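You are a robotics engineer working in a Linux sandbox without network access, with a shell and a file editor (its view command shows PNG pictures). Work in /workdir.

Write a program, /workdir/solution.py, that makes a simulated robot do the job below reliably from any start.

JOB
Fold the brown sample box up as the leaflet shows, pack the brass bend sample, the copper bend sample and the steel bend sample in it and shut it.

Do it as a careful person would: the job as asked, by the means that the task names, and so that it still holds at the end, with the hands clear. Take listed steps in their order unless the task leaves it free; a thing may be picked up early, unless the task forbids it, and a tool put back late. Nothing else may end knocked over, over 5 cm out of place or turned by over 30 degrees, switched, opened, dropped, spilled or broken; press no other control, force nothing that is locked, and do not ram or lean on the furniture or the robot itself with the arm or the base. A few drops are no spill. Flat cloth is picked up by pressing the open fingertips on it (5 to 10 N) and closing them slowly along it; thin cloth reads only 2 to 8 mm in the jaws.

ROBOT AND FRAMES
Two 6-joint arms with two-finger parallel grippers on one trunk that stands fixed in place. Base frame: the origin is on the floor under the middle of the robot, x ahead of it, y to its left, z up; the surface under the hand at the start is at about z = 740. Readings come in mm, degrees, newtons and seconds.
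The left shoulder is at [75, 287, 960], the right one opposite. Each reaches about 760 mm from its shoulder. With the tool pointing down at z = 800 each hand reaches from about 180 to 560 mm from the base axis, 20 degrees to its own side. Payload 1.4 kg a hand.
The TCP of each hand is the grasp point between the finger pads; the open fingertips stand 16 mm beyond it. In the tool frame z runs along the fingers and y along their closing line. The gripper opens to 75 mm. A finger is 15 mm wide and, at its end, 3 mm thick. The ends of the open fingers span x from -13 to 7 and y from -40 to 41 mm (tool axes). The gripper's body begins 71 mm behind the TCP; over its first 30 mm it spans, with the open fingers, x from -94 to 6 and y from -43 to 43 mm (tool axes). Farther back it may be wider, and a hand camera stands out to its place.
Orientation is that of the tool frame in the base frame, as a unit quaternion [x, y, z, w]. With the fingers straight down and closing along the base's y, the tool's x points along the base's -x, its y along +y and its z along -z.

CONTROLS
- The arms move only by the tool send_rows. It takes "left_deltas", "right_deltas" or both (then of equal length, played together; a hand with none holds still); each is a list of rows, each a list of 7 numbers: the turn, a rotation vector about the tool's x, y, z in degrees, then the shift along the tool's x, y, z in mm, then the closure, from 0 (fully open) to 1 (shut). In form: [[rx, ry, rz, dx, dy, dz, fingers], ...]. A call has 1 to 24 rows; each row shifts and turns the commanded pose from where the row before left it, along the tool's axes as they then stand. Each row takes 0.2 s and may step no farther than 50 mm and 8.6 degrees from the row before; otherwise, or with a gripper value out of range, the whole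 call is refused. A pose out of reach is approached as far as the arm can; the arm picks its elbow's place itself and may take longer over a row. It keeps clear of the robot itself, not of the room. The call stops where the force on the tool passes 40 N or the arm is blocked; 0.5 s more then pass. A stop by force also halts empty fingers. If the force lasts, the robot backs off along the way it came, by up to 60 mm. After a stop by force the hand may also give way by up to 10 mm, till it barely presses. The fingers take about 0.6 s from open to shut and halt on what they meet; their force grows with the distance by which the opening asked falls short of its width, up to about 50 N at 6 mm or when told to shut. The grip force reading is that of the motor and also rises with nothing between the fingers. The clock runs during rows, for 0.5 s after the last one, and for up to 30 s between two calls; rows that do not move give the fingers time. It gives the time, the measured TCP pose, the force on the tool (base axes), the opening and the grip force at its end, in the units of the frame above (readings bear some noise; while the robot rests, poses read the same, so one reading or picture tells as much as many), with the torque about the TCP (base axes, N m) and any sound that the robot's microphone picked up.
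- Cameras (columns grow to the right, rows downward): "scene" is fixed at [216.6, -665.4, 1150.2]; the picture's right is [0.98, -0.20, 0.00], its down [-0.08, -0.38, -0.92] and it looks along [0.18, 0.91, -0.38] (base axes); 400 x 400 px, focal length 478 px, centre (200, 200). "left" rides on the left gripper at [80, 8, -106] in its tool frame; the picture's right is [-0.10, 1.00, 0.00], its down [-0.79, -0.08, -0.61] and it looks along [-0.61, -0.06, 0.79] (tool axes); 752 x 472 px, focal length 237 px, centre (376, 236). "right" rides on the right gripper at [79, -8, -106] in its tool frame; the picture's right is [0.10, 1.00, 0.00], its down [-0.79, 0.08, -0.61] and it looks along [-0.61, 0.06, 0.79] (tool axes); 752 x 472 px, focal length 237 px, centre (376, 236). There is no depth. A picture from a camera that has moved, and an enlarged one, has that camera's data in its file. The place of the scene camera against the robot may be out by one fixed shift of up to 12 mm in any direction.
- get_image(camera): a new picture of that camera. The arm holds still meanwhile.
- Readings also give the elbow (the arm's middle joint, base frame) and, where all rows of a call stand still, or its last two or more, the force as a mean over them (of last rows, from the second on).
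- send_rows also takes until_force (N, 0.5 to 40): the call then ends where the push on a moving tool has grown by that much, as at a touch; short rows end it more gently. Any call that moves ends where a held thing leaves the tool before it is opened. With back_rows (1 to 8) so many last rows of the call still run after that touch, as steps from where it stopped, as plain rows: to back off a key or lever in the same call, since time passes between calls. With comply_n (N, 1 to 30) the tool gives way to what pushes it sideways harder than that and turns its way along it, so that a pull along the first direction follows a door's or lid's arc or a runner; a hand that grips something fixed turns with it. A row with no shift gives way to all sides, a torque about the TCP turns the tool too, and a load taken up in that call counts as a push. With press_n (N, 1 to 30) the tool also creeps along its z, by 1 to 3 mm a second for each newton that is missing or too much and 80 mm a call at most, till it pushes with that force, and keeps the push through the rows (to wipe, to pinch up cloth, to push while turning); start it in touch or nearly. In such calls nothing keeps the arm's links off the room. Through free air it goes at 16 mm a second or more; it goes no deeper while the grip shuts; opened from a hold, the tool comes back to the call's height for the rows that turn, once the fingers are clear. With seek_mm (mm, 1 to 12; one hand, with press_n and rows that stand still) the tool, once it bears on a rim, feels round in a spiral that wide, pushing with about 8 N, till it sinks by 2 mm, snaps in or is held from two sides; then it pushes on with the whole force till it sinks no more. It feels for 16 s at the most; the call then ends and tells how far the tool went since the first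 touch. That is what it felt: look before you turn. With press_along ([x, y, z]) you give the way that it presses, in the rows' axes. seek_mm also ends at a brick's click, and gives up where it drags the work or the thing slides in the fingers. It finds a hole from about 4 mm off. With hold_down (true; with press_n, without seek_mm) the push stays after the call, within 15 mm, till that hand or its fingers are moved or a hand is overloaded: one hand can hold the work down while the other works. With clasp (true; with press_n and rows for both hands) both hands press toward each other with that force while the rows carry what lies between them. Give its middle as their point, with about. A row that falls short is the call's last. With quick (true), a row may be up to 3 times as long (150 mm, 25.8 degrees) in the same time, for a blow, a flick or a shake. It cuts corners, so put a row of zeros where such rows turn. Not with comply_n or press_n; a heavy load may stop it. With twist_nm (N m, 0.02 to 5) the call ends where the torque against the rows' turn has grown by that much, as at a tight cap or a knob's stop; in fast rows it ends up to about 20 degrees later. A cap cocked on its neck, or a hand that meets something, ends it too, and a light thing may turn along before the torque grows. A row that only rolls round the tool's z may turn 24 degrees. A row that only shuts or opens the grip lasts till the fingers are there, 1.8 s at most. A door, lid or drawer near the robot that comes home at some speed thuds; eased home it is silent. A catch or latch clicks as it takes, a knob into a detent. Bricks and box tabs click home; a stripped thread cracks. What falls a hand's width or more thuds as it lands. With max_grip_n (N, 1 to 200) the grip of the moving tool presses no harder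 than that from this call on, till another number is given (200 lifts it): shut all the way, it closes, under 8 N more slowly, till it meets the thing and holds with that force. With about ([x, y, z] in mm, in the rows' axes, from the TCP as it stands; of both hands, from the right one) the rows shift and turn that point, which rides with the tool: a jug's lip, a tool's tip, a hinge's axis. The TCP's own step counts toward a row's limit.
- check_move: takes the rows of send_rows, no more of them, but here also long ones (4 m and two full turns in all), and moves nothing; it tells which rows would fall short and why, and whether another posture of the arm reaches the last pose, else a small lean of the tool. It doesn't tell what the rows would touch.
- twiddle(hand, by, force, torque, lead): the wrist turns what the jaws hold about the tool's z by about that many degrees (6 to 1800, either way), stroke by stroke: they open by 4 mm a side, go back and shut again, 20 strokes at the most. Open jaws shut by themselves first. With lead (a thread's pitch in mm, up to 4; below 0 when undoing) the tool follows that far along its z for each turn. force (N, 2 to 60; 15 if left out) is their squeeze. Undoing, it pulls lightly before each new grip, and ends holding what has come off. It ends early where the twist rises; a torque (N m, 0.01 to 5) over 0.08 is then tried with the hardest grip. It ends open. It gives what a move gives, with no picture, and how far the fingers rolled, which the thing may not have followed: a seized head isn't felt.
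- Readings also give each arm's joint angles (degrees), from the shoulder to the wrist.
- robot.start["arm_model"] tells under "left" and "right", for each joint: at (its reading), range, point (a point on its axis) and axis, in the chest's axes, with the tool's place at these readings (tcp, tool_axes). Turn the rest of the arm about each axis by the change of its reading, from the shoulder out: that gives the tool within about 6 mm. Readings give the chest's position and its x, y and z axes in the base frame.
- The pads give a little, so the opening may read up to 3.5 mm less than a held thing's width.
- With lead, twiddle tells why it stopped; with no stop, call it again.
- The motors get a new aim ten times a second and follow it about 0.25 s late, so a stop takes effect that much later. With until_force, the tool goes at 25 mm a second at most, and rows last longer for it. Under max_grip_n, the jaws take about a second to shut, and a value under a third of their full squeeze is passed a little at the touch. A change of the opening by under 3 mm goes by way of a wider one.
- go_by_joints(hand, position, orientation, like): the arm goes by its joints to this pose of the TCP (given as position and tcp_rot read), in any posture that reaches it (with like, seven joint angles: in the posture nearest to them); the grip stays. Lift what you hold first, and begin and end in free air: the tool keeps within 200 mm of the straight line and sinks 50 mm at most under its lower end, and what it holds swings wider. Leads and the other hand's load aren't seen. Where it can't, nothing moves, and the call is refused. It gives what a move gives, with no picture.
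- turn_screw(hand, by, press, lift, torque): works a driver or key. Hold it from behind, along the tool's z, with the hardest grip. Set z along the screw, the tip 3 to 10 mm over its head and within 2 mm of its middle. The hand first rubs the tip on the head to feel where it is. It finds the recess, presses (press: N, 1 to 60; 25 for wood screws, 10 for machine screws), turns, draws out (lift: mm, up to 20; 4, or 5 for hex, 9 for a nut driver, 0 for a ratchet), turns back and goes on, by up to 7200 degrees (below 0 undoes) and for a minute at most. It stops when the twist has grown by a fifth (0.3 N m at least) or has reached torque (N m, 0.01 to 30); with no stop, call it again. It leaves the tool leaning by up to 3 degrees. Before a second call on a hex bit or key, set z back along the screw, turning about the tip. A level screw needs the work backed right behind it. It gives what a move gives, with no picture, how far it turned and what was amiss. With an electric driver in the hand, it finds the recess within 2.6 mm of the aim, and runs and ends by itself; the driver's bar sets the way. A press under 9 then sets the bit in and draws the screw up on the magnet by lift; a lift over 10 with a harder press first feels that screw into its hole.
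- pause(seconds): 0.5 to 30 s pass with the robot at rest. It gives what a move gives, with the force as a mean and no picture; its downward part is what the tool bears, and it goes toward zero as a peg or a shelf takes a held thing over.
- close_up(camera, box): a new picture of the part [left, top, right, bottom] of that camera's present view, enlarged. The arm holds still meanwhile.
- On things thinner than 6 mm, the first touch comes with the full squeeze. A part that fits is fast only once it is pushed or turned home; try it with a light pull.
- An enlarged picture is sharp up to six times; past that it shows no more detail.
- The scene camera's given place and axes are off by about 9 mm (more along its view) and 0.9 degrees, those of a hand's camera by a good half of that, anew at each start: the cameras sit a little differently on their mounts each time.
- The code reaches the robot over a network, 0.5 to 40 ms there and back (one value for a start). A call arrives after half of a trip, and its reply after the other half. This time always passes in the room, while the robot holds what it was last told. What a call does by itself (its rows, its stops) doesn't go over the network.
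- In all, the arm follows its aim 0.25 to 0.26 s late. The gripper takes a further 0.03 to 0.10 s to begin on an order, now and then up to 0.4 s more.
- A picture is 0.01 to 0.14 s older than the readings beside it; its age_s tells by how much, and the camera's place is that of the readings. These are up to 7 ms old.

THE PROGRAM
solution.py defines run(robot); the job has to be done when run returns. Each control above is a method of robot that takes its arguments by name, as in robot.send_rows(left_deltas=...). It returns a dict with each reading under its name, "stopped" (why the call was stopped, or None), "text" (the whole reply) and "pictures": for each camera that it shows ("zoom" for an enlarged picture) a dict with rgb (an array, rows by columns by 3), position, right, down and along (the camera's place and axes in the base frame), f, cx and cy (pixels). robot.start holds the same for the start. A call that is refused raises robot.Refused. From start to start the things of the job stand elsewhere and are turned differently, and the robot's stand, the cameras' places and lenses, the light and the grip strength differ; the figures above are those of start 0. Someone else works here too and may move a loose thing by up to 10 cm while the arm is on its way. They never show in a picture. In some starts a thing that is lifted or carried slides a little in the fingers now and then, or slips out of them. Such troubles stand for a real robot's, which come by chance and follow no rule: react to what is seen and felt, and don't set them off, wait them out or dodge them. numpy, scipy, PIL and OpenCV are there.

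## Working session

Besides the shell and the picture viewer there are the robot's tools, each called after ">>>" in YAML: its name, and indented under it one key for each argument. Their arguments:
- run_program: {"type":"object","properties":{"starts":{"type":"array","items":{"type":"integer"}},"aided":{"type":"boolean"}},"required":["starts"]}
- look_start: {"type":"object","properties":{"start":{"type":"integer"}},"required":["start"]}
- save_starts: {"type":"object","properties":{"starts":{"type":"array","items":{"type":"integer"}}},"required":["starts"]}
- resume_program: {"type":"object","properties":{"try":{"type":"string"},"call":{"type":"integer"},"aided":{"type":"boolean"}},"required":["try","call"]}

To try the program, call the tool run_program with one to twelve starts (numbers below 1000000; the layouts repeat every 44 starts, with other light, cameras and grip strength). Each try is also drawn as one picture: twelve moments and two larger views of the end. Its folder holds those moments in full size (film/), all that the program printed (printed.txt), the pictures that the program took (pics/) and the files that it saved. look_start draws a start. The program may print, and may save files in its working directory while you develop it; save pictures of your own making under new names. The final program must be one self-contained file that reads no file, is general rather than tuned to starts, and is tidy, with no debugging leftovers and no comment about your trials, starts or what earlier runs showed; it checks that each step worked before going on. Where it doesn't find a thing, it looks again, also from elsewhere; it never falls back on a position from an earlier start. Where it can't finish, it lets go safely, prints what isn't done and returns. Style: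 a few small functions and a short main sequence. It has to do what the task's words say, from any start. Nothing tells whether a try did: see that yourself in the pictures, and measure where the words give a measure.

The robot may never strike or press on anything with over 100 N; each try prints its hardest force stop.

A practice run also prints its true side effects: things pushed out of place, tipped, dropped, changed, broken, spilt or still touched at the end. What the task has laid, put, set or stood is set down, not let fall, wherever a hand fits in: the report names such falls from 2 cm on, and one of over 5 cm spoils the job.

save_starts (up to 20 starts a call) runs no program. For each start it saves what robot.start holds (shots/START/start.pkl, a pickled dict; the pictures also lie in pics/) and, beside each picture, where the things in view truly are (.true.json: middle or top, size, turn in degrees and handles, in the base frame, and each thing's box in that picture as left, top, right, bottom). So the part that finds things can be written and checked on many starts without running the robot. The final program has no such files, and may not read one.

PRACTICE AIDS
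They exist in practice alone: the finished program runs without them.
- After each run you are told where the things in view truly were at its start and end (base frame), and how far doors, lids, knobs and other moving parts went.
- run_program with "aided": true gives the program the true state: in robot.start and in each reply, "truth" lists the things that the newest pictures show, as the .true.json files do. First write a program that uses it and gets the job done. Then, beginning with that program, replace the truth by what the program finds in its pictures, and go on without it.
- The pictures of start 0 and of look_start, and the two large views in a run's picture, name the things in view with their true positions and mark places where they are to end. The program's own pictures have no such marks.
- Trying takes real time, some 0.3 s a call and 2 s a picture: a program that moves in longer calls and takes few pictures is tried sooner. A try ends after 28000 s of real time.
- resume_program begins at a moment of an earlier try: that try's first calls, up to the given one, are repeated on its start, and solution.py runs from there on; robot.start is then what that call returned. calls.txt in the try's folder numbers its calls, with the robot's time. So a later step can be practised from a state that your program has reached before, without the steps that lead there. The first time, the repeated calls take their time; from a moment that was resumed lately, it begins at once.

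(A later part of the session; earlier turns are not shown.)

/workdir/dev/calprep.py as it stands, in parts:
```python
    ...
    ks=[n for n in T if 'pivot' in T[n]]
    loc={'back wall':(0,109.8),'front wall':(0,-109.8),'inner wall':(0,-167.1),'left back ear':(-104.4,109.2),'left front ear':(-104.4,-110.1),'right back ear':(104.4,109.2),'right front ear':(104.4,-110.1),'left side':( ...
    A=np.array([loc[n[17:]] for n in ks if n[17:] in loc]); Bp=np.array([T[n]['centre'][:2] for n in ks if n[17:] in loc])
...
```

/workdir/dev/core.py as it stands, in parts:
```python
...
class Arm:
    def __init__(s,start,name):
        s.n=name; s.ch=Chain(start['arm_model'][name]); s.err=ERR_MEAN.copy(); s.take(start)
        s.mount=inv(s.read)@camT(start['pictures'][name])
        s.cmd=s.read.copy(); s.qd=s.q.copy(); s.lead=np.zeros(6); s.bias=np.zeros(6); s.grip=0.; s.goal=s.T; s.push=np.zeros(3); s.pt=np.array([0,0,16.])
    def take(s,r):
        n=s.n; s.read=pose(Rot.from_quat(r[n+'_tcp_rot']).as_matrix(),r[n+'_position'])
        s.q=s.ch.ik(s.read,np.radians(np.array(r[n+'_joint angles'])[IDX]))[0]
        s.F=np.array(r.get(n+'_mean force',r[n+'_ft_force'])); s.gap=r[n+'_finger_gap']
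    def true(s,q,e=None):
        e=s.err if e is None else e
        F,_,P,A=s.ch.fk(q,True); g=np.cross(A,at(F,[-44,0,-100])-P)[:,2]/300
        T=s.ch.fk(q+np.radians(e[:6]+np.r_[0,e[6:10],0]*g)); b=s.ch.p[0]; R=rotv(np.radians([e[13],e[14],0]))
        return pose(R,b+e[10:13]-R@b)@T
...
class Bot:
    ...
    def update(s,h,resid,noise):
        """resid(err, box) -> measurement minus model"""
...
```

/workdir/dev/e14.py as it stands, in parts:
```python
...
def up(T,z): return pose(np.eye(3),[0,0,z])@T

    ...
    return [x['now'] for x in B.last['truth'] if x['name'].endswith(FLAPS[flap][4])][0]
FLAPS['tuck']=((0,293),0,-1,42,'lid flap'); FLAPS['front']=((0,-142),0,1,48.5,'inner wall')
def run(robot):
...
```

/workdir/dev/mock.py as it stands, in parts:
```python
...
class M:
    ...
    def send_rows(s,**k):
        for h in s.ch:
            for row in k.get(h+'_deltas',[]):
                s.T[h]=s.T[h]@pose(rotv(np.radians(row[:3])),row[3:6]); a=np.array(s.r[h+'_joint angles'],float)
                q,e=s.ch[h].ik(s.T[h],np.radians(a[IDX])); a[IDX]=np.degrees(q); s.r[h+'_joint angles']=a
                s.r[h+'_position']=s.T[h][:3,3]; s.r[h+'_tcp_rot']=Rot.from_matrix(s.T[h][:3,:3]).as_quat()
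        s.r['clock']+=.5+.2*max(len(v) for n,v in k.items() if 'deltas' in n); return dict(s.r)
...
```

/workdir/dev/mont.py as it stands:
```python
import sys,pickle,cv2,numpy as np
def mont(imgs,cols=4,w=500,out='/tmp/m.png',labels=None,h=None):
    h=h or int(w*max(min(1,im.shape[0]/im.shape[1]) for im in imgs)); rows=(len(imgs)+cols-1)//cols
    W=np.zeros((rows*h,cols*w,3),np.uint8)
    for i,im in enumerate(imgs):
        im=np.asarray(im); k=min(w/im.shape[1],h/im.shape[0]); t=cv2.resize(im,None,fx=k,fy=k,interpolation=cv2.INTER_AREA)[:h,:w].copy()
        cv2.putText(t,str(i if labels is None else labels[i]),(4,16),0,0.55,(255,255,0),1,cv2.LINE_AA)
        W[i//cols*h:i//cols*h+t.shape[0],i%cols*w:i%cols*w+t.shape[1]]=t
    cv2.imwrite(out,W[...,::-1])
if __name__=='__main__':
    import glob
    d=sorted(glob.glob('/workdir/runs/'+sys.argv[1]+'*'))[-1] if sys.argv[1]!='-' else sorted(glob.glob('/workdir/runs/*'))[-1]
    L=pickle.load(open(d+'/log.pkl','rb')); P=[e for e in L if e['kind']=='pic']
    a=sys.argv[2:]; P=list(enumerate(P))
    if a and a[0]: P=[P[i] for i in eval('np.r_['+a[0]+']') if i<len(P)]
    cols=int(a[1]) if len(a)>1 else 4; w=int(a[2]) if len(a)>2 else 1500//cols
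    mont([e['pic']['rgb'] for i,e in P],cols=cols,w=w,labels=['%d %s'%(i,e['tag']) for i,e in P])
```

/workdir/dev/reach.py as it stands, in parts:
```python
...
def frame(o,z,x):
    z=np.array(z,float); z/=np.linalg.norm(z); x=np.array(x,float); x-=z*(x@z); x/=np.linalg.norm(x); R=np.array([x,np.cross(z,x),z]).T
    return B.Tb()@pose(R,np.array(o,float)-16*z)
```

```bash
mkdir -p /workdir/src; cd /workdir/src; cat > a_geom.py <<'E'
"""Fold the sample box as its leaflet shows, pack the three bend samples and shut it.

Box frame: origin under the middle of the base, u across the box, v toward the lid, z up.
Lengths are in mm, forces in N, and angles in degrees except for the arms' joints.
"""
import math

import cv2
import numpy as np
from scipy.ndimage import map_coordinates
from scipy.spatial.transform import Rotation

TABLE = 740.0
DOWN = np.diag([-1.0, 1.0, -1.0])
TIP = np.array([0.0, 0.0, 16.0])


class Trouble(Exception):
    """A step did not go as it should."""


# ---------------------------------------------------------------- geometry

def vec(*values):
    return np.array(values, float)


def sin(degrees):
    return math.sin(math.radians(degrees))


def cos(degrees):
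    return math.cos(math.radians(degrees))


def rotv(v):
    angle = math.sqrt(np.dot(v, v))
    if angle < 1e-12:
        return np.eye(3)
    x, y, z = np.divide(v, angle)
    K = np.array([[0, -z, y], [z, 0, -x], [-y, x, 0]])
    return np.eye(3) + math.sin(angle) * K + (1 - math.cos(angle)) * K @ K


def logr(R):
    return Rotation.from_matrix(R).as_rotvec()


def rot(x=0.0, y=0.0, z=0.0):
    return rotv(np.radians([x, y, z]))


def pose(R, p):
    T = np.eye(4)
    T[:3, :3], T[:3, 3] = R, p
    return T


def inv(T):
    return pose(T[:3, :3].T, -T[:3, :3].T @ T[:3, 3])


def at(T, points):
    return np.asarray(points, float) @ T[:3, :3].T + T[:3, 3]


def raised(T, height):
    return pose(np.eye(3), [0, 0, height]) @ T


def axes_pose(axes, p):
    U, _, V = np.linalg.svd(np.array(axes).T)
    return pose(U @ V, p)


def between(A, B, mm=30.0, degrees=7.0, pivot=TIP, least=1):
    """Evenly spaced poses after A up to B, on which the pivot goes straight."""
    turn = logr(A[:3, :3].T @ B[:3, :3])
    a, b = at(A, pivot), at(B, pivot)
    n = max(least, math.ceil(np.linalg.norm(b - a) / mm), math.ceil(np.degrees(np.linalg.norm(turn)) / degrees))
    turned = [(t, A[:3, :3] @ rotv(t * turn)) for t in np.arange(1, n + 1) / n]
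    return [pose(R, a + t * (b - a) - R @ pivot) for t, R in turned]
E
cat > b_box.py <<'E'


# ---------------------------------------------------------------- the box

CARD = 3.0


def mirrored(outline):
    return [(-u, v) for u, v in reversed(outline)]


def whole(half):
    return half + mirrored(half)


def strip(u, v0, v1):
    return whole([(u, v0), (u, v1)])


SIDE = [(79, -80.6), (130.4, -80.6), (130.4, 80.6), (79, 80.6)]
FRONT_EAR = [(82.5, -140), (118.5, -140), (128.5, -120), (128.5, -80.6), (82.5, -80.6)]
BACK_EAR = [(82.5, 80.6), (128.5, 80.6), (128.5, 118.5), (118.5, 138.5), (82.5, 138.5)]
WING = [(74.6, 140), (80, 140.5), (90, 145), (100, 155), (110, 172), (118, 188), (118, 269), (74.6, 285)]
INNER = [(27, -190.5), (28, -193.5), (59, -193.5), (60, -190.5), (74, -190.5), (77, -142)]
SLOT = [(25.5, -80), (62, -80), (62, -75), (25.5, -75)]

# name: the panel it hangs on, a point of its crease, the way it points when flat, its outline
PANELS = {
    'base': (None, (0, 0), (0, 1), strip(79, -84.2, 84.2)),
    'near side': ('base', (-79, 0), (-1, 0), mirrored(SIDE)),
    'far side': ('base', (79, 0), (1, 0), SIDE),
    'near front ear': ('near side', (-105.5, -80.6), (0, -1), mirrored(FRONT_EAR)),
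    'far front ear': ('far side', (105.5, -80.6), (0, -1), FRONT_EAR),
    'near back ear': ('near side', (-105.5, 80.6), (0, 1), mirrored(BACK_EAR)),
    'far back ear': ('far side', (105.5, 80.6), (0, 1), BACK_EAR),
    'front wall': ('base', (0, -84.2), (0, -1), strip(80.5, -135.1, -84.2)),
    'wall top': ('front wall', (0, -135.1), (0, -1), strip(77, -142, -135.1)),
    'inner wall': ('wall top', (0, -142), (0, -1), whole(INNER)),
    'back wall': ('base', (0, 84.2), (0, 1), strip(79, 84.2, 135.1)),
    'lid': ('back wall', (0, 135.1), (0, 1), strip(74.6, 135.1, 293.4)),
    'near wing': ('lid', (-74.6, 228), (-1, 0), mirrored(WING)),
    'far wing': ('lid', (74.6, 228), (1, 0), WING),
    'tuck': ('lid', (0, 293.4), (0, 1), whole([(70, 293.4), (58.5, 335)])),
}
NAMES = list(PANELS)


def panel_map():
    """Which panel lies at each quarter mm of the flat blank, counted from 1."""
    labels = np.zeros((2200, 1120), np.uint8)
    shapes = [(k + 1, panel[3]) for k, panel in enumerate(PANELS.values())]
    for label, outline in shapes + [(0, SLOT), (0, mirrored(SLOT))]:
        cv2.fillPoly(labels, [np.round((np.array(outline) + (140, 200)) * 4).astype(np.int32)], label)
    return labels


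def rim_points(step=5.0):
    """Points on both faces along all edges: place, direction of the edge, panel."""
    rows = []
    shapes = [(k, panel[3]) for k, panel in enumerate(PANELS.values())]
    for k, outline in shapes + [(0, SLOT), (0, mirrored(SLOT))]:
        for a, b in zip(np.array(outline, float), np.roll(outline, -1, 0)):
            length = np.linalg.norm(b - a)
            count = int((length - 2) / step)
            for t in (np.arange(count) + 0.5) / max(count, 1):
                rows += [[*(a + t * (b - a)), z, *(b - a) / length, 0, k] for z in (0, CARD)]
    rows = np.array(rows)
    return rows[:, :3], rows[:, 3:6], rows[:, 6].astype(int)


LABELS = panel_map()
RIM, RIM_WAY, RIM_PANEL = rim_points()


def crease(name):
    """A point on a panel's crease and the axis that folds it up, on the flat blank."""
    _, (u, v), (du, dv), _ = PANELS[name]
    return vec(u, v, CARD / 2), vec(dv, -du, 0)


def folded(angles):
    """The pose of each panel in the box frame."""
    poses = [np.eye(4)]
    for name, angle in zip(NAMES[1:], angles[1:]):
        point, axis = crease(name)
        R = rotv(axis * math.radians(angle))
        poses.append(poses[NAMES.index(PANELS[name][0])] @ pose(R, point - R @ point))
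    return np.array(poses)


def carries(name, other):
    return other is not None and (other == name or carries(name, PANELS[other][0]))


CARRIES = np.array([[carries(a, b) for b in NAMES] for a in NAMES])


def box_frame(place):
    return pose(rot(z=place[2]), [place[0], place[1], TABLE])


# ---------------------------------------------------------------- pictures

class Picture:
    """A camera picture, its colours evened out by the green of the table."""

    def __init__(self, data):
        self.f, self.centre = data['f'], vec(data['cx'], data['cy']) - 0.5
        self.given = axes_pose([data['right'], data['down'], data['along']], data['position'])
        rgb = cv2.GaussianBlur(data['rgb'].astype(np.float32), (0, 0), 0.7) + 1
        table = rgb[(rgb[..., 1] > 1.12 * rgb[..., 0]) & (rgb[..., 1] > rgb[..., 2]) & (rgb[..., 1] > 60)]
        if len(table) > 2000:
            rgb *= (vec(0.76, 1, 0.86) / np.median(table / table[:, 1:2], 0)).astype(np.float32)
        self.rgb = rgb
        red, green, blue = np.moveaxis(rgb, 2, 0)
        self.card = (red > 1.08 * green) & (red < 1.5 * green) & (blue < 0.87 * green) & (blue > 0.52 * green) & (red > 40)
        self.table = (red < 0.9 * green) & (blue < green) & (green > 32)
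        self.redness = red - green

    def pixels(self, points):
        return self.centre + self.f * points[..., :2] / np.maximum(points[..., 2:], 1e-3)

    def rays(self, pixels):
        return np.concatenate([(pixels - self.centre) / self.f, np.ones_like(pixels[..., :1])], -1)

    def read(self, layer, pixels, order=0):
        return map_coordinates(layer, [pixels[..., 1], pixels[..., 0]], order=order)


def covered(poses, rays):
    """Which rays from the camera meet a panel; the panels' poses are in the camera's frame."""
    hit = np.zeros(len(rays), bool)
    for k, T in enumerate(poses):
        eye, ways = inv(T)[:3, 3], rays @ T[:3, :3]
        for z in (0, CARD / 2, CARD):
            depth = (z - eye[2]) / (ways[:, 2] + 1e-12)
            cell = np.clip((eye[:2] + depth[:, None] * ways[:, :2] + (140.1, 200.1)) * 4, 0, (1119, 2199)).astype(int)
            hit |= (depth > 0) & (LABELS[cell[:, 1], cell[:, 0]] == k + 1)
    return hit


def rim_in(poses, which):
    T = poses[RIM_PANEL[which]]
    return np.einsum('nij,nj->ni', T[:, :3, :3], RIM[which]) + T[:, :3, 3]


def silhouette(picture, poses, panels):
    """The rim points of these panels that bound the box in a picture, their pixels and outward normals."""
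    which = np.nonzero(panels[RIM_PANEL])[0]
    points = rim_in(poses, which)
    pixels = picture.pixels(points)
    way = picture.pixels(points + np.einsum('nij,nj->ni', poses[RIM_PANEL[which], :3, :3], RIM_WAY[which])) - pixels
    normals = way[:, ::-1] * (1, -1) / (np.linalg.norm(way, axis=1)[:, None] + 1e-9)
    inside = (points[:, 2] > 30) & (pixels > 4).all(1) & (pixels < np.array(picture.card.shape[::-1]) - 5).all(1)
    which, pixels, normals = which[inside], pixels[inside], normals[inside]
    step = normals * (0.35 * picture.f / points[inside, 2:])
    ahead, behind = (covered(poses, picture.rays(pixels + way * step)) for way in (1, -1))
    keep = ahead != behind
    return which[keep], pixels[keep], np.where(ahead[:, None], -normals, normals)[keep]


def find_edges(picture, pixels, normals, reach):
    """How far along each normal the nearest edge from card to table lies, or nan."""
    offsets = np.arange(-reach - 3, reach + 3.1, 0.5)
    line = pixels[:, None] + normals[:, None] * offsets[:, None]
    card, table = (picture.read(layer.view(np.uint8), line) > 0 for layer in (picture.card, picture.table))
    redness = picture.read(picture.redness, line, 1)
    fall = redness[:, 3:-9] + redness[:, 4:-8] - redness[:, 8:-4] - redness[:, 9:-3]
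    score = fall * ((card[:, :-12] | card[:, 2:-10]) & (table[:, 12:] | table[:, 10:-2]))
    best = (score * (1 - 0.4 * abs(offsets[6:-6]) / reach)).argmax(1).clip(2, fall.shape[1] - 3)
    near = best[:, None] + np.arange(-2, 3)
    best = np.take_along_axis(near, np.take_along_axis(fall, near, 1).argmax(1)[:, None], 1)[:, 0].clip(1, fall.shape[1] - 2)
    before, peak, after = (fall[np.arange(len(best)), best + k] for k in (-1, 0, 1))
    shift = np.clip(0.5 * (after - before) / np.maximum(2 * peak - before - after, 1e-3), -1, 1)
    return np.where(score.max(1, initial=0) > 15, offsets[6:-6][best] + 0.5 * shift, np.nan)
E
cat > c_arm.py <<'E'


# ---------------------------------------------------------------- the arms

JOINTS = [0, 1, 3, 4, 5, 6]
STIFFNESS = vec(80, 80, 80, 10, 10, 10) * 1000
# An arm's errors: joint offsets, sag, shift and tilt of its base, shift and turn of its camera, play.
ARM_ERROR = np.r_[np.zeros(6), -0.4, -0.1, -2, -2.5, np.zeros(17)]
ARM_DOUBT = np.r_[1, 1.5, 1.5, 2.5, 2, 3, 0.5, 0.5, 0.7, 1, 10, 5, 6, 0.5, 1, 5, 5, 5, 0.6, 0.6, 0.6, [0.12] * 6]
FINGERTIPS = np.array([[6, -39.4, 16], [6, 39.4, 16]])


class Chain:
    """The kinematics of an arm as its motors read it."""

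    def __init__(self, model, chest):
        self.zero, self.limits = (np.radians(np.array(model[key])[JOINTS]) for key in ('at', 'range'))
        self.points = np.array(model['point'])[JOINTS] + chest
        self.axes = np.array(model['axis'])[JOINTS]
        self.axes /= np.linalg.norm(self.axes, axis=1)[:, None]
        self.tool = axes_pose(model['tool_axes'], np.array(model['tcp']) + chest)

    def links(self, q):
        """The tool's pose, and a point and the axis of each joint."""
        R, shift, points, axes = np.eye(3), np.zeros(3), [], []
        for point, axis, angle in zip(self.points, self.axes, q - self.zero):
            points.append(R @ point + shift)
            axes.append(R @ axis)
            R = R @ rotv(axis * angle)
            shift = points[-1] - R @ point
        return pose(R, shift) @ self.tool, np.array(points), np.array(axes)

    def forward(self, q):
        return self.links(q)[0]

    def levers(self, q, point):
        """How a point of the tool moves with each joint."""
        T, points, axes = self.links(q)
        return np.cross(axes, at(T, point) - points)

    def inverse(self, goal, q):
        """Joint angles for a pose, and by how much they miss it."""
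        for _ in range(40):
            T, points, axes = self.links(q)
            miss = np.r_[goal[:3, 3] - T[:3, 3], 200 * logr(goal[:3, :3] @ T[:3, :3].T)]
            if miss @ miss < 0.01:
                break
            J = np.vstack([np.cross(axes, T[:3, 3] - points).T, 200 * axes.T])
            step = np.linalg.solve(J.T @ J + 25 * np.eye(6), J.T @ miss)
            q = np.clip(q + step * min(1, 0.4 / abs(step).max()), *self.limits.T)
        return q, np.linalg.norm(miss)


class Arm:
    """An arm with soft joints: where it really is, and what to order so that it goes and pushes as wanted."""

    def __init__(self, start, name, slots, state):
        self.name, self.slots, self.state = name, slots, state
        self.chain = Chain(start['arm_model'][name], vec(0, 0, 960))
        self.take(start)
        self.mount = inv(self.reading) @ Picture(start['pictures'][name]).given
        self.ordered, self.aim, self.goal = self.reading, self.q, self.pose
        self.lead, self.bias = np.zeros(6), np.zeros(6)
        self.opening, self.push, self.point = 75.0, np.zeros(3), TIP
        self.brightest = 0

    def take(self, reply):
        name = self.name
        self.reading = pose(Rotation.from_quat(reply[name + '_tcp_rot']).as_matrix(), reply[name + '_position'])
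        self.q = self.chain.inverse(self.reading, np.radians(np.array(reply[name + '_joint angles'])[JOINTS]))[0]
        self.gap, self.grip = reply[name + '_finger_gap'], reply[name + '_gripper_force']

    def load(self, q):
        return self.chain.levers(q, (-44, 0, -100))[:, 2] / 300

    def real(self, q, error=None):
        error = self.state[self.slots] if error is None else error
        T = self.chain.forward(q + np.radians(error[:6] + error[21:] + np.r_[0, error[6:10], 0] * self.load(q)))
        base, R = self.chain.points[0], rot(*error[13:15])
        return pose(R, base + error[10:13] - R @ base) @ T

    @property
    def pose(self):
        return self.real(self.q)

    def lens(self, error):
        return self.mount @ pose(rot(*error[18:21]), error[15:18])

    def view(self, error):
        return self.real(self.q, error) @ self.lens(error)

    def solve(self, goal, q):
        for _ in range(2):
            q, miss = self.chain.inverse(goal @ inv(self.real(q)) @ self.chain.forward(q), q)
        return q, miss

    def order(self):
        """The pose to order: ahead of the aim by the joints' friction and by what the push needs."""
        load = abs(self.load(self.aim))
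        friction = np.radians([0.22, 0.35 + 0.6 * load[1], 0.45 + 0.25 * load[2], 0.65, 0.6, 0.6])
        q = self.aim + self.lead * friction + self.bias + self.chain.levers(self.aim, self.point) @ self.push / STIFFNESS
        return self.chain.forward(np.clip(q, self.chain.limits[:, 0] + 0.02, self.chain.limits[:, 1] - 0.02))

    def head_for(self, goal):
        q, miss = self.solve(goal, self.aim)
        if miss > 8:
            raise Trouble(f'the {self.name} hand cannot reach')
        self.lead = np.clip(self.lead + (q - self.aim) / math.radians(0.25), -1, 1)
        self.aim, self.goal = q, goal

    def easy(self, goal):
        """Whether a pose lies well within the joints' ranges."""
        q, miss = self.solve(goal, np.radians([0, 40, 90, 40, 90, 0]))
        q = np.degrees(q)
        return miss < 1 and q[2] > 35 and abs(q[3]) < 80 and abs(q[5]) < 110

    def leaned(self, goal):
        """The pose, leaned about the fingertips as far as is needed to reach it."""
        tip = at(goal, TIP)
        axis = np.cross(tip - self.chain.points[0], [0, 0, 1])
        for angle in np.radians(np.arange(0, 70, 5)):
            R = rotv(axis / np.linalg.norm(axis) * angle) @ goal[:3, :3]
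            if self.easy(pose(R, tip - R @ TIP)):
                return pose(R, tip - R @ TIP)
        raise Trouble(f'the {self.name} hand cannot reach')


class SceneCamera:
    name = 'scene'

    def __init__(self, start, slots):
        self.slots, self.picture = slots, Picture(start['pictures']['scene'])

    def view(self, error):
        return self.picture.given @ pose(rot(*error[3:]), error[:3])
E
cat > d_rig.py <<'E'


# ---------------------------------------------------------------- the robot and what it knows

PLACE, ANGLES = np.arange(60, 63), np.arange(63, 63 + len(NAMES))
PLAY = np.r_[21:27, 48:54]


class Rig:
    """The robot, with one joint estimate of its own errors and of the box's place and folds."""

    def __init__(self, robot):
        self.robot = robot
        self.state = np.r_[ARM_ERROR, ARM_ERROR, np.zeros(9 + len(NAMES))]
        self.cov = np.diag(np.r_[ARM_DOUBT, ARM_DOUBT, [10] * 3, [1] * 3, 15, 15, 4, [0.1] * len(NAMES)] ** 2)
        self.left = Arm(robot.start, 'left', np.arange(27), self.state)
        self.right = Arm(robot.start, 'right', np.arange(27, 54), self.state)
        self.scene = SceneCamera(robot.start, np.arange(54, 60))

    @property
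    def box(self):
        return box_frame(self.state[PLACE])

    def angle(self, name):
        return self.state[ANGLES[NAMES.index(name)]]

    def forget(self, slots, value, doubt):
        self.state[slots] = value
        self.cov[slots, :] = self.cov[:, slots] = 0
        self.cov[slots, slots] = np.square(doubt)

    def expect(self, name, angle, doubt):
        self.forget(ANGLES[NAMES.index(name)], angle, doubt)

    def loosen(self, mm, degrees):
        self.cov[PLACE, PLACE] += np.square([mm, mm, degrees])

    def tool(self, place, yaw=0.0, roll=0.0, pitch=0.0, point=TIP):
        """The tool pose that has a point of the tool at a place in the box frame."""
        R = rot(z=yaw) @ DOWN @ rot(x=roll) @ rot(y=pitch)
        return self.box @ pose(R, np.array(place, float) - R @ point)

    def where(self, arm):
        return at(inv(self.box) @ arm.pose, arm.point)

    def picture(self, eye, window=None):
        if window is None:
            return Picture(self.robot.get_image(camera=eye.name)['pictures'][eye.name])
        return Picture(self.robot.close_up(camera=eye.name, box=window)['pictures']['zoom'])

    def send(self, orders, **options):
        """Sends lists of (pose, opening) to the arms, after asking whether they can follow."""
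        count = max(len(rows) for rows in orders.values())
        for first in range(0, count, 24):
            call, ends = {}, {}
            for arm, rows in orders.items():
                T, deltas = arm.ordered, []
                for k in range(first, min(count, first + 24)):
                    target, opening = rows[min(k, len(rows) - 1)]
                    step = inv(T) @ target
                    turn, shift = logr(step[:3, :3]), step[:3, 3]
                    part = 1 / max(1, np.linalg.norm(turn) / math.radians(8.5), np.linalg.norm(shift) / 49)
                    deltas.append(np.r_[np.degrees(turn * part), shift * part, np.clip(1 - opening / 75, 0, 1)].tolist())
                    T = T @ pose(rotv(turn * part), shift * part)
                call[arm.name + '_deltas'], ends[arm] = deltas, T
            verdict = self.robot.check_move(**call)['text']
            if 'short' in verdict:
                raise Trouble(verdict[:200])
            reply = self.robot.send_rows(**call, **options)
            for arm in (self.left, self.right):
                arm.take(reply)
                if arm in ends:
                    arm.ordered = arm.reading if reply['stopped'] else ends[arm]
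            if reply['stopped']:
                raise Trouble(f"stopped: {reply['stopped']}")

    def play(self, paths, hold=0, **options):
        """Moves arms along paths. A step is a pose, or a pose with new push, point or opening."""
        orders = {}
        for arm, path in paths.items():
            rows = []
            for step in path:
                goal, changes = step if isinstance(step, tuple) else (step, {})
                vars(arm).update(changes)
                arm.head_for(goal)
                rows.append((arm.order(), arm.opening))
            orders[arm] = rows + rows[-1:] * hold
        self.send(orders, **options)

    def go(self, arm, goal, mm=30, degrees=7, hold=0, **options):
        self.play({arm: between(arm.goal, goal, mm, degrees)}, hold, **options)

    def ramp(self, arm, goals, force):
        """A path on which the push changes evenly to a force given in the box frame."""
        change = self.box[:3, :3] @ force - arm.push
        return [(goal, dict(push=arm.push + change * (k + 1) / len(goals))) for k, goal in enumerate(goals)]

    def press(self, arm, force, goal=None, mm=3, rows=4, hold=1):
        goals = between(arm.goal, arm.goal if goal is None else goal, mm, 3, arm.point, rows)
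        self.play({arm: self.ramp(arm, goals, force)}, hold)

    def settle(self, arm, tolerance=1.0, tries=2):
        """Takes up what friction has left between the tool and its goal."""
        for _ in range(tries):
            if np.linalg.norm(at(arm.pose, arm.point) - at(arm.goal, arm.point)) < tolerance:
                return
            miss = arm.aim - arm.q
            off = abs(miss) > math.radians(0.08)
            short = off & (miss * arm.lead > 0)
            arm.bias = np.clip(arm.bias + 0.8 * miss * short, -0.02, 0.02)
            arm.lead = np.where(off & ~short, np.sign(miss), arm.lead)
            self.send({arm: [(arm.order(), arm.opening)] * 2})

    def land(self, arm, goal, force):
        """Sets the tool down by position and only then builds up a push, which would drive it aside in the air."""
        self.go(arm, raised(goal, 9), hold=2)
        self.settle(arm, 1.5)
        self.go(arm, raised(goal, -5), mm=3.5, hold=1)
        self.press(arm, force, goal, rows=5)

    def lift(self, arm, height):
        if arm.push.any():
            self.press(arm, np.zeros(3), hold=0)
        self.go(arm, raised(arm.goal, height), mm=15)


# ---------------------------------------------------------------- seeing the box

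def seen_from(eye, state):
    return inv(eye.view(state[eye.slots])) @ box_frame(state[PLACE])


def edge_slopes(rig, eye, picture, which, normals):
    """How far each rim point moves along its normal with each number of the state."""
    view = seen_from(eye, rig.state)
    poses = view @ folded(rig.state[ANGLES])
    points = rim_in(poses, which)
    pull = np.c_[normals, -(normals * points[:, :2]).sum(1) / points[:, 2]] * picture.f / points[:, 2:]
    slopes = np.zeros((len(which), len(rig.state)))
    for slot in np.r_[eye.slots, PLACE]:
        nudged = rig.state.copy()
        nudged[slot] += 0.01
        slopes[:, slot] = ((at(seen_from(eye, nudged) @ inv(view), points) - points) * pull).sum(1) / 0.01
    for k, name in enumerate(NAMES[1:], 1):
        point, axis = crease(name)
        swing = np.cross(poses[k, :3, :3] @ axis, points - at(poses[k], point))
        slopes[:, ANGLES[k]] = np.radians((swing * pull).sum(1)) * CARRIES[k, RIM_PANEL[which]]
    return slopes


def best_angle(rig, eye, picture, name, low, high):
    """The fold of a panel at which most of the box's outline lies on edges in the picture."""
    view, angles, k = seen_from(eye, rig.state), rig.state[ANGLES], NAMES.index(name)
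    tried, scores = np.arange(low, high + 1, 1.5), []
    for angles[k] in tried:
        _, pixels, normals = silhouette(picture, view @ folded(angles), CARRIES[k])
        offsets = find_edges(picture, pixels, normals, 3)
        on_table = picture.read(picture.table.view(np.uint8), pixels - 3 * normals)
        scores.append(np.nansum(1 / (1 + offsets ** 2)) - 0.5 * on_table.sum())
    return tried[np.argmax(scores)]


def fit_box(rig, eye, picture, ranges=None, reaches=(12, 8, 5, 3, 2)):
    """Fits the whole estimate to a picture; ranges gives the folds that are known only within limits.

    Returns the number of outline points that then lie on an edge, and of those that miss.
    """
    ranges = ranges or {}
    rig.forget(PLAY, 0, ARM_DOUBT[-1])
    for name, (low, high) in ranges.items():
        rig.expect(name, (low + high) / 2, 8)
    prior, firmness = rig.state.copy(), np.linalg.inv(rig.cov)
    panels = ~CARRIES[[NAMES.index(name) for name in ranges]].any(0)
    for reach in reaches:
        if reach == 3:
            for name, limits in ranges.items():
                slot = ANGLES[NAMES.index(name)]
                prior[slot] = rig.state[slot] = best_angle(rig, eye, picture, name, *limits)
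            panels[:] = True
        which, pixels, normals = silhouette(picture, seen_from(eye, rig.state) @ folded(rig.state[ANGLES]), panels)
        offsets = find_edges(picture, pixels, normals, reach)
        found = np.isfinite(offsets)
        slopes, change = edge_slopes(rig, eye, picture, which[found], normals[found]), np.zeros(len(prior))
        for _ in range(4):
            misses = offsets[found] - slopes @ change
            weighed = slopes.T / (1 + (misses / (0.3 + reach / 6)) ** 2) / 1.2 ** 2
            total = firmness + weighed @ slopes
            change += np.linalg.solve(total, weighed @ misses - firmness @ (rig.state + change - prior))
        rig.state += change
    rig.cov = np.linalg.inv(total)
    rig.forget(PLAY, 0, ARM_DOUBT[-1])
    astray = picture.read(picture.table.view(np.uint8), pixels - 3 * normals) | picture.read(picture.card.view(np.uint8), pixels + 3 * normals)
    return int((abs(misses) < 1.2).sum()), int((astray[~found] > 0).sum())


def search_box(rig, eye, picture, shifts, turns):
    """Takes the place, among shifts and turns of the present one, at which the outline fits the picture best."""
    view, place = inv(eye.view(rig.state[eye.slots])), rig.state[PLACE]
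    poses = folded(rig.state[ANGLES])
    grid = np.mgrid[-150:151:14, -210:351:14, 3:4].reshape(3, -1).T.astype(float)
    cells = np.clip((grid[:, :2] + (140, 200)) * 4, 0, (1119, 2199)).astype(int)
    labels = LABELS[cells[:, 1], cells[:, 0]].astype(int)
    T = poses[labels[labels > 0] - 1]
    points = np.einsum('nij,nj->ni', T[:, :3, :3], grid[labels > 0]) + T[:, :3, 3]
    worth = cv2.GaussianBlur(picture.card - picture.table.astype(np.float32), (0, 0), 2)
    offsets = np.array([(x, y, 0) for x in shifts[0] for y in shifts[1]], float)
    scores = [picture.read(worth, picture.pixels(at(view, at(box_frame(place + (0, 0, turn)), points) + offsets[:, None]))).sum(1)
              for turn in turns]
    turn, offset = np.unravel_index(np.argmax(scores), np.shape(scores))
    rig.state[PLACE] = place + offsets[offset] + (0, 0, turns[turn])


def find_fingertips(brightest, guesses):
    """The pixels of both open fingertips in the brightest of several pictures, where only the fingers are dark."""
    tips = []
    for corner in guesses.astype(int) - (30, 25):
        patch = cv2.resize(brightest[corner[1]:corner[1] + 60, corner[0]:corner[0] + 60], None, fx=5, fy=5, interpolation=cv2.INTER_CUBIC)
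        level = (np.percentile(patch[-40:], 15) + np.percentile(patch[:100], 30)) / 2
        for _ in range(2):
            labels = cv2.connectedComponents((patch < level).astype(np.uint8))[1]
            rows, columns = np.nonzero(labels == np.bincount(labels[-1], minlength=2)[1:].argmax() + 1)
            top = rows.min()
            column = int(round(columns[rows < top + 8].mean()))
            level = (np.median(patch[top + 25:top + 35, column - 3:column + 4])
                     + np.median(patch[max(0, top - 25):max(1, top - 12), column - 10:column + 11])) / 2
        tips.append(corner + vec(column + 0.5, top) / 5 - 0.5)
    return np.array(tips)


def fit_fingertips(rig, arm, picture):
    """Finds how the hand's camera sits, from where it shows the fingertips."""
    def expected(state):
        return picture.pixels(at(inv(arm.lens(state[arm.slots])), FINGERTIPS)).ravel()

    misses = find_fingertips(arm.brightest, expected(rig.state).reshape(2, 2)).ravel() - expected(rig.state)
    slopes = np.array([expected(rig.state + nudge) - expected(rig.state) for nudge in np.eye(len(rig.state)) * 0.01]).T / 0.01
    gain = rig.cov @ slopes.T @ np.linalg.inv(slopes @ rig.cov @ slopes.T + np.eye(4) * 0.4 ** 2)
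    rig.state += gain @ misses
    rig.cov -= gain @ slopes @ rig.cov
E
cd ..; cat > dev/t_fit.py <<'E'
import pickle,json,time,sys,glob
for f in sorted(glob.glob('/workdir/src/[a-d]_*.py')): exec(open(f).read())
exec(open('/workdir/dev/mont.py').read().split("if __name__")[0])
np.set_printoptions(precision=1,suppress=True,linewidth=200)
def overlay(rig,eye,p):
    im=np.clip(p.rgb,0,255).astype(np.uint8); im=cv2.resize(im,None,fx=2,fy=2)
    w,x,n=silhouette(p,seen_from(eye,rig.state)@folded(rig.state[ANGLES]),np.ones(15,bool)); o=find_edges(p,x,n,3)
    for a,b in zip(x,o): cv2.circle(im,tuple(((a+.5)*2).astype(int)),2,(0,0,255) if abs(b)<1 else (255,0,255) if np.isfinite(b) else (255,0,0),-1)
    return im
if __name__=='__main__':
  I=[]
  for s in range(20):
    class Rb: start=pickle.load(open(f'/workdir/shots/{s}/start.pkl','rb'))
    th={t['name']:t for c in('scene','left','right') for t in json.load(open(f'shots/{s}/pics/000_{c}.true.json'))['things']}; b=th['brown sample box']
    rig=Rig(Rb); t=time.time(); rig.state[PLACE]=(400,120,15); p=Picture(Rb.start['pictures']['left'])
    search_box(rig,rig.left,p,(np.arange(-200,201,16),np.arange(-250,251,16)),np.arange(-90,91,6)); p0=rig.state[PLACE]; t1=time.time()
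    out=[fit_box(rig,e,Picture(Rb.start['pictures'][e.name]),reaches=(20,12,8,5,3,2)) for e in(rig.left,rig.right,rig.scene)]
    print(s,p0-[*b['centre'][:2],b['yaw']],rig.state[PLACE]-[*b['centre'][:2],b['yaw']],out,round(t1-t,1),round(time.time()-t1,1))
    if s in(3,13): I+=[overlay(rig,e,Picture(Rb.start['pictures'][e.name])) for e in(rig.left,rig.right,rig.scene)]
  mont(I,cols=3,w=600,h=420)
E
python3 dev/t_fit.py
```

```text
0 [-9. 14. -1.] [ 7.9 -1.9 -0.4] [(211, 91), (208, 43), (218, 31)] 1.0 0.4
1 [-24.   1.  -3.] [-4.1 -0.6  0.3] [(313, 53), (267, 97), (270, 9)] 1.0 0.4
2 [ -4. -11.  -2.] [ 2.7 -0.2  0.1] [(208, 114), (162, 44), (188, 70)] 1.0 0.3
3 [-8. -9.  5.] [-0.2  0.7  0.9] [(201, 89), (159, 79), (126, 69)] 1.0 0.3
4 [-5. -2.  0.] [-0.8 -2.7  0.1] [(256, 77), (212, 108), (213, 49)] 1.0 0.4
5 [-20.  13.   2.] [ 1.   1.9 -0.4] [(245, 49), (170, 82), (262, 31)] 1.0 0.4
6 [-12. -26.  -3.] [ 4.1 -5.3 -1.2] [(276, 73), (110, 30), (277, 68)] 1.0 0.3
7 [-9.  4. -1.] [1.2 0.1 0.2] [(209, 93), (148, 45), (285, 113)] 1.0 0.4
8 [-2. 15.  0.] [ 2.1 -1.2 -0.1] [(250, 95), (249, 89), (247, 67)] 0.9 0.4
9 [ 2. 17. -1.] [ 2.9 -2.6 -0.7] [(214, 146), (153, 75), (226, 69)] 0.9 0.3
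10 [-23.  10.  -2.] [ 2.9  2.6 -0.4] [(241, 68), (21, 106), (261, 19)] 0.9 0.3
11 [-11.  -4.  -9.] [  6.6 -10.3  -1.1] [(279, 56), (202, 80), (162, 116)] 0.9 0.3
12 [15.  6.  2.] [10.6  0.1  1.2] [(251, 52), (174, 49), (279, 120)] 0.9 0.4
13 [ -2. -30.   0.] [ 4.2 -0.8 -1. ] [(256, 56), (193, 86), (269, 67)] 1.0 0.4
14 [ -2. -17.   5.] [ 8.6 -2.8  0. ] [(336, 81), (160, 72), (234, 68)] 1.0 0.3
15 [-7.  5.  1.] [ 1.6 -3.5 -0.9] [(207, 74), (226, 78), (224, 65)] 1.0 0.4
16 [17. -2.  3.] [ 5.7 -3.   0.3] [(217, 45), (206, 39), (268, 30)] 1.0 0.4
17 [-6.  9.  0.] [ 2.7 -3.8 -0.1] [(175, 54), (229, 85), (214, 28)] 1.0 0.4
18 [-1. -6. -2.] [ 3.8 -1.5 -0.2] [(226, 59), (117, 6), (259, 17)] 1.0 0.3
19 [  2. -15.   3.] [-5.   5.5  1.2] [(234, 95), (153, 10), (176, 31)] 1.0 0.3
```

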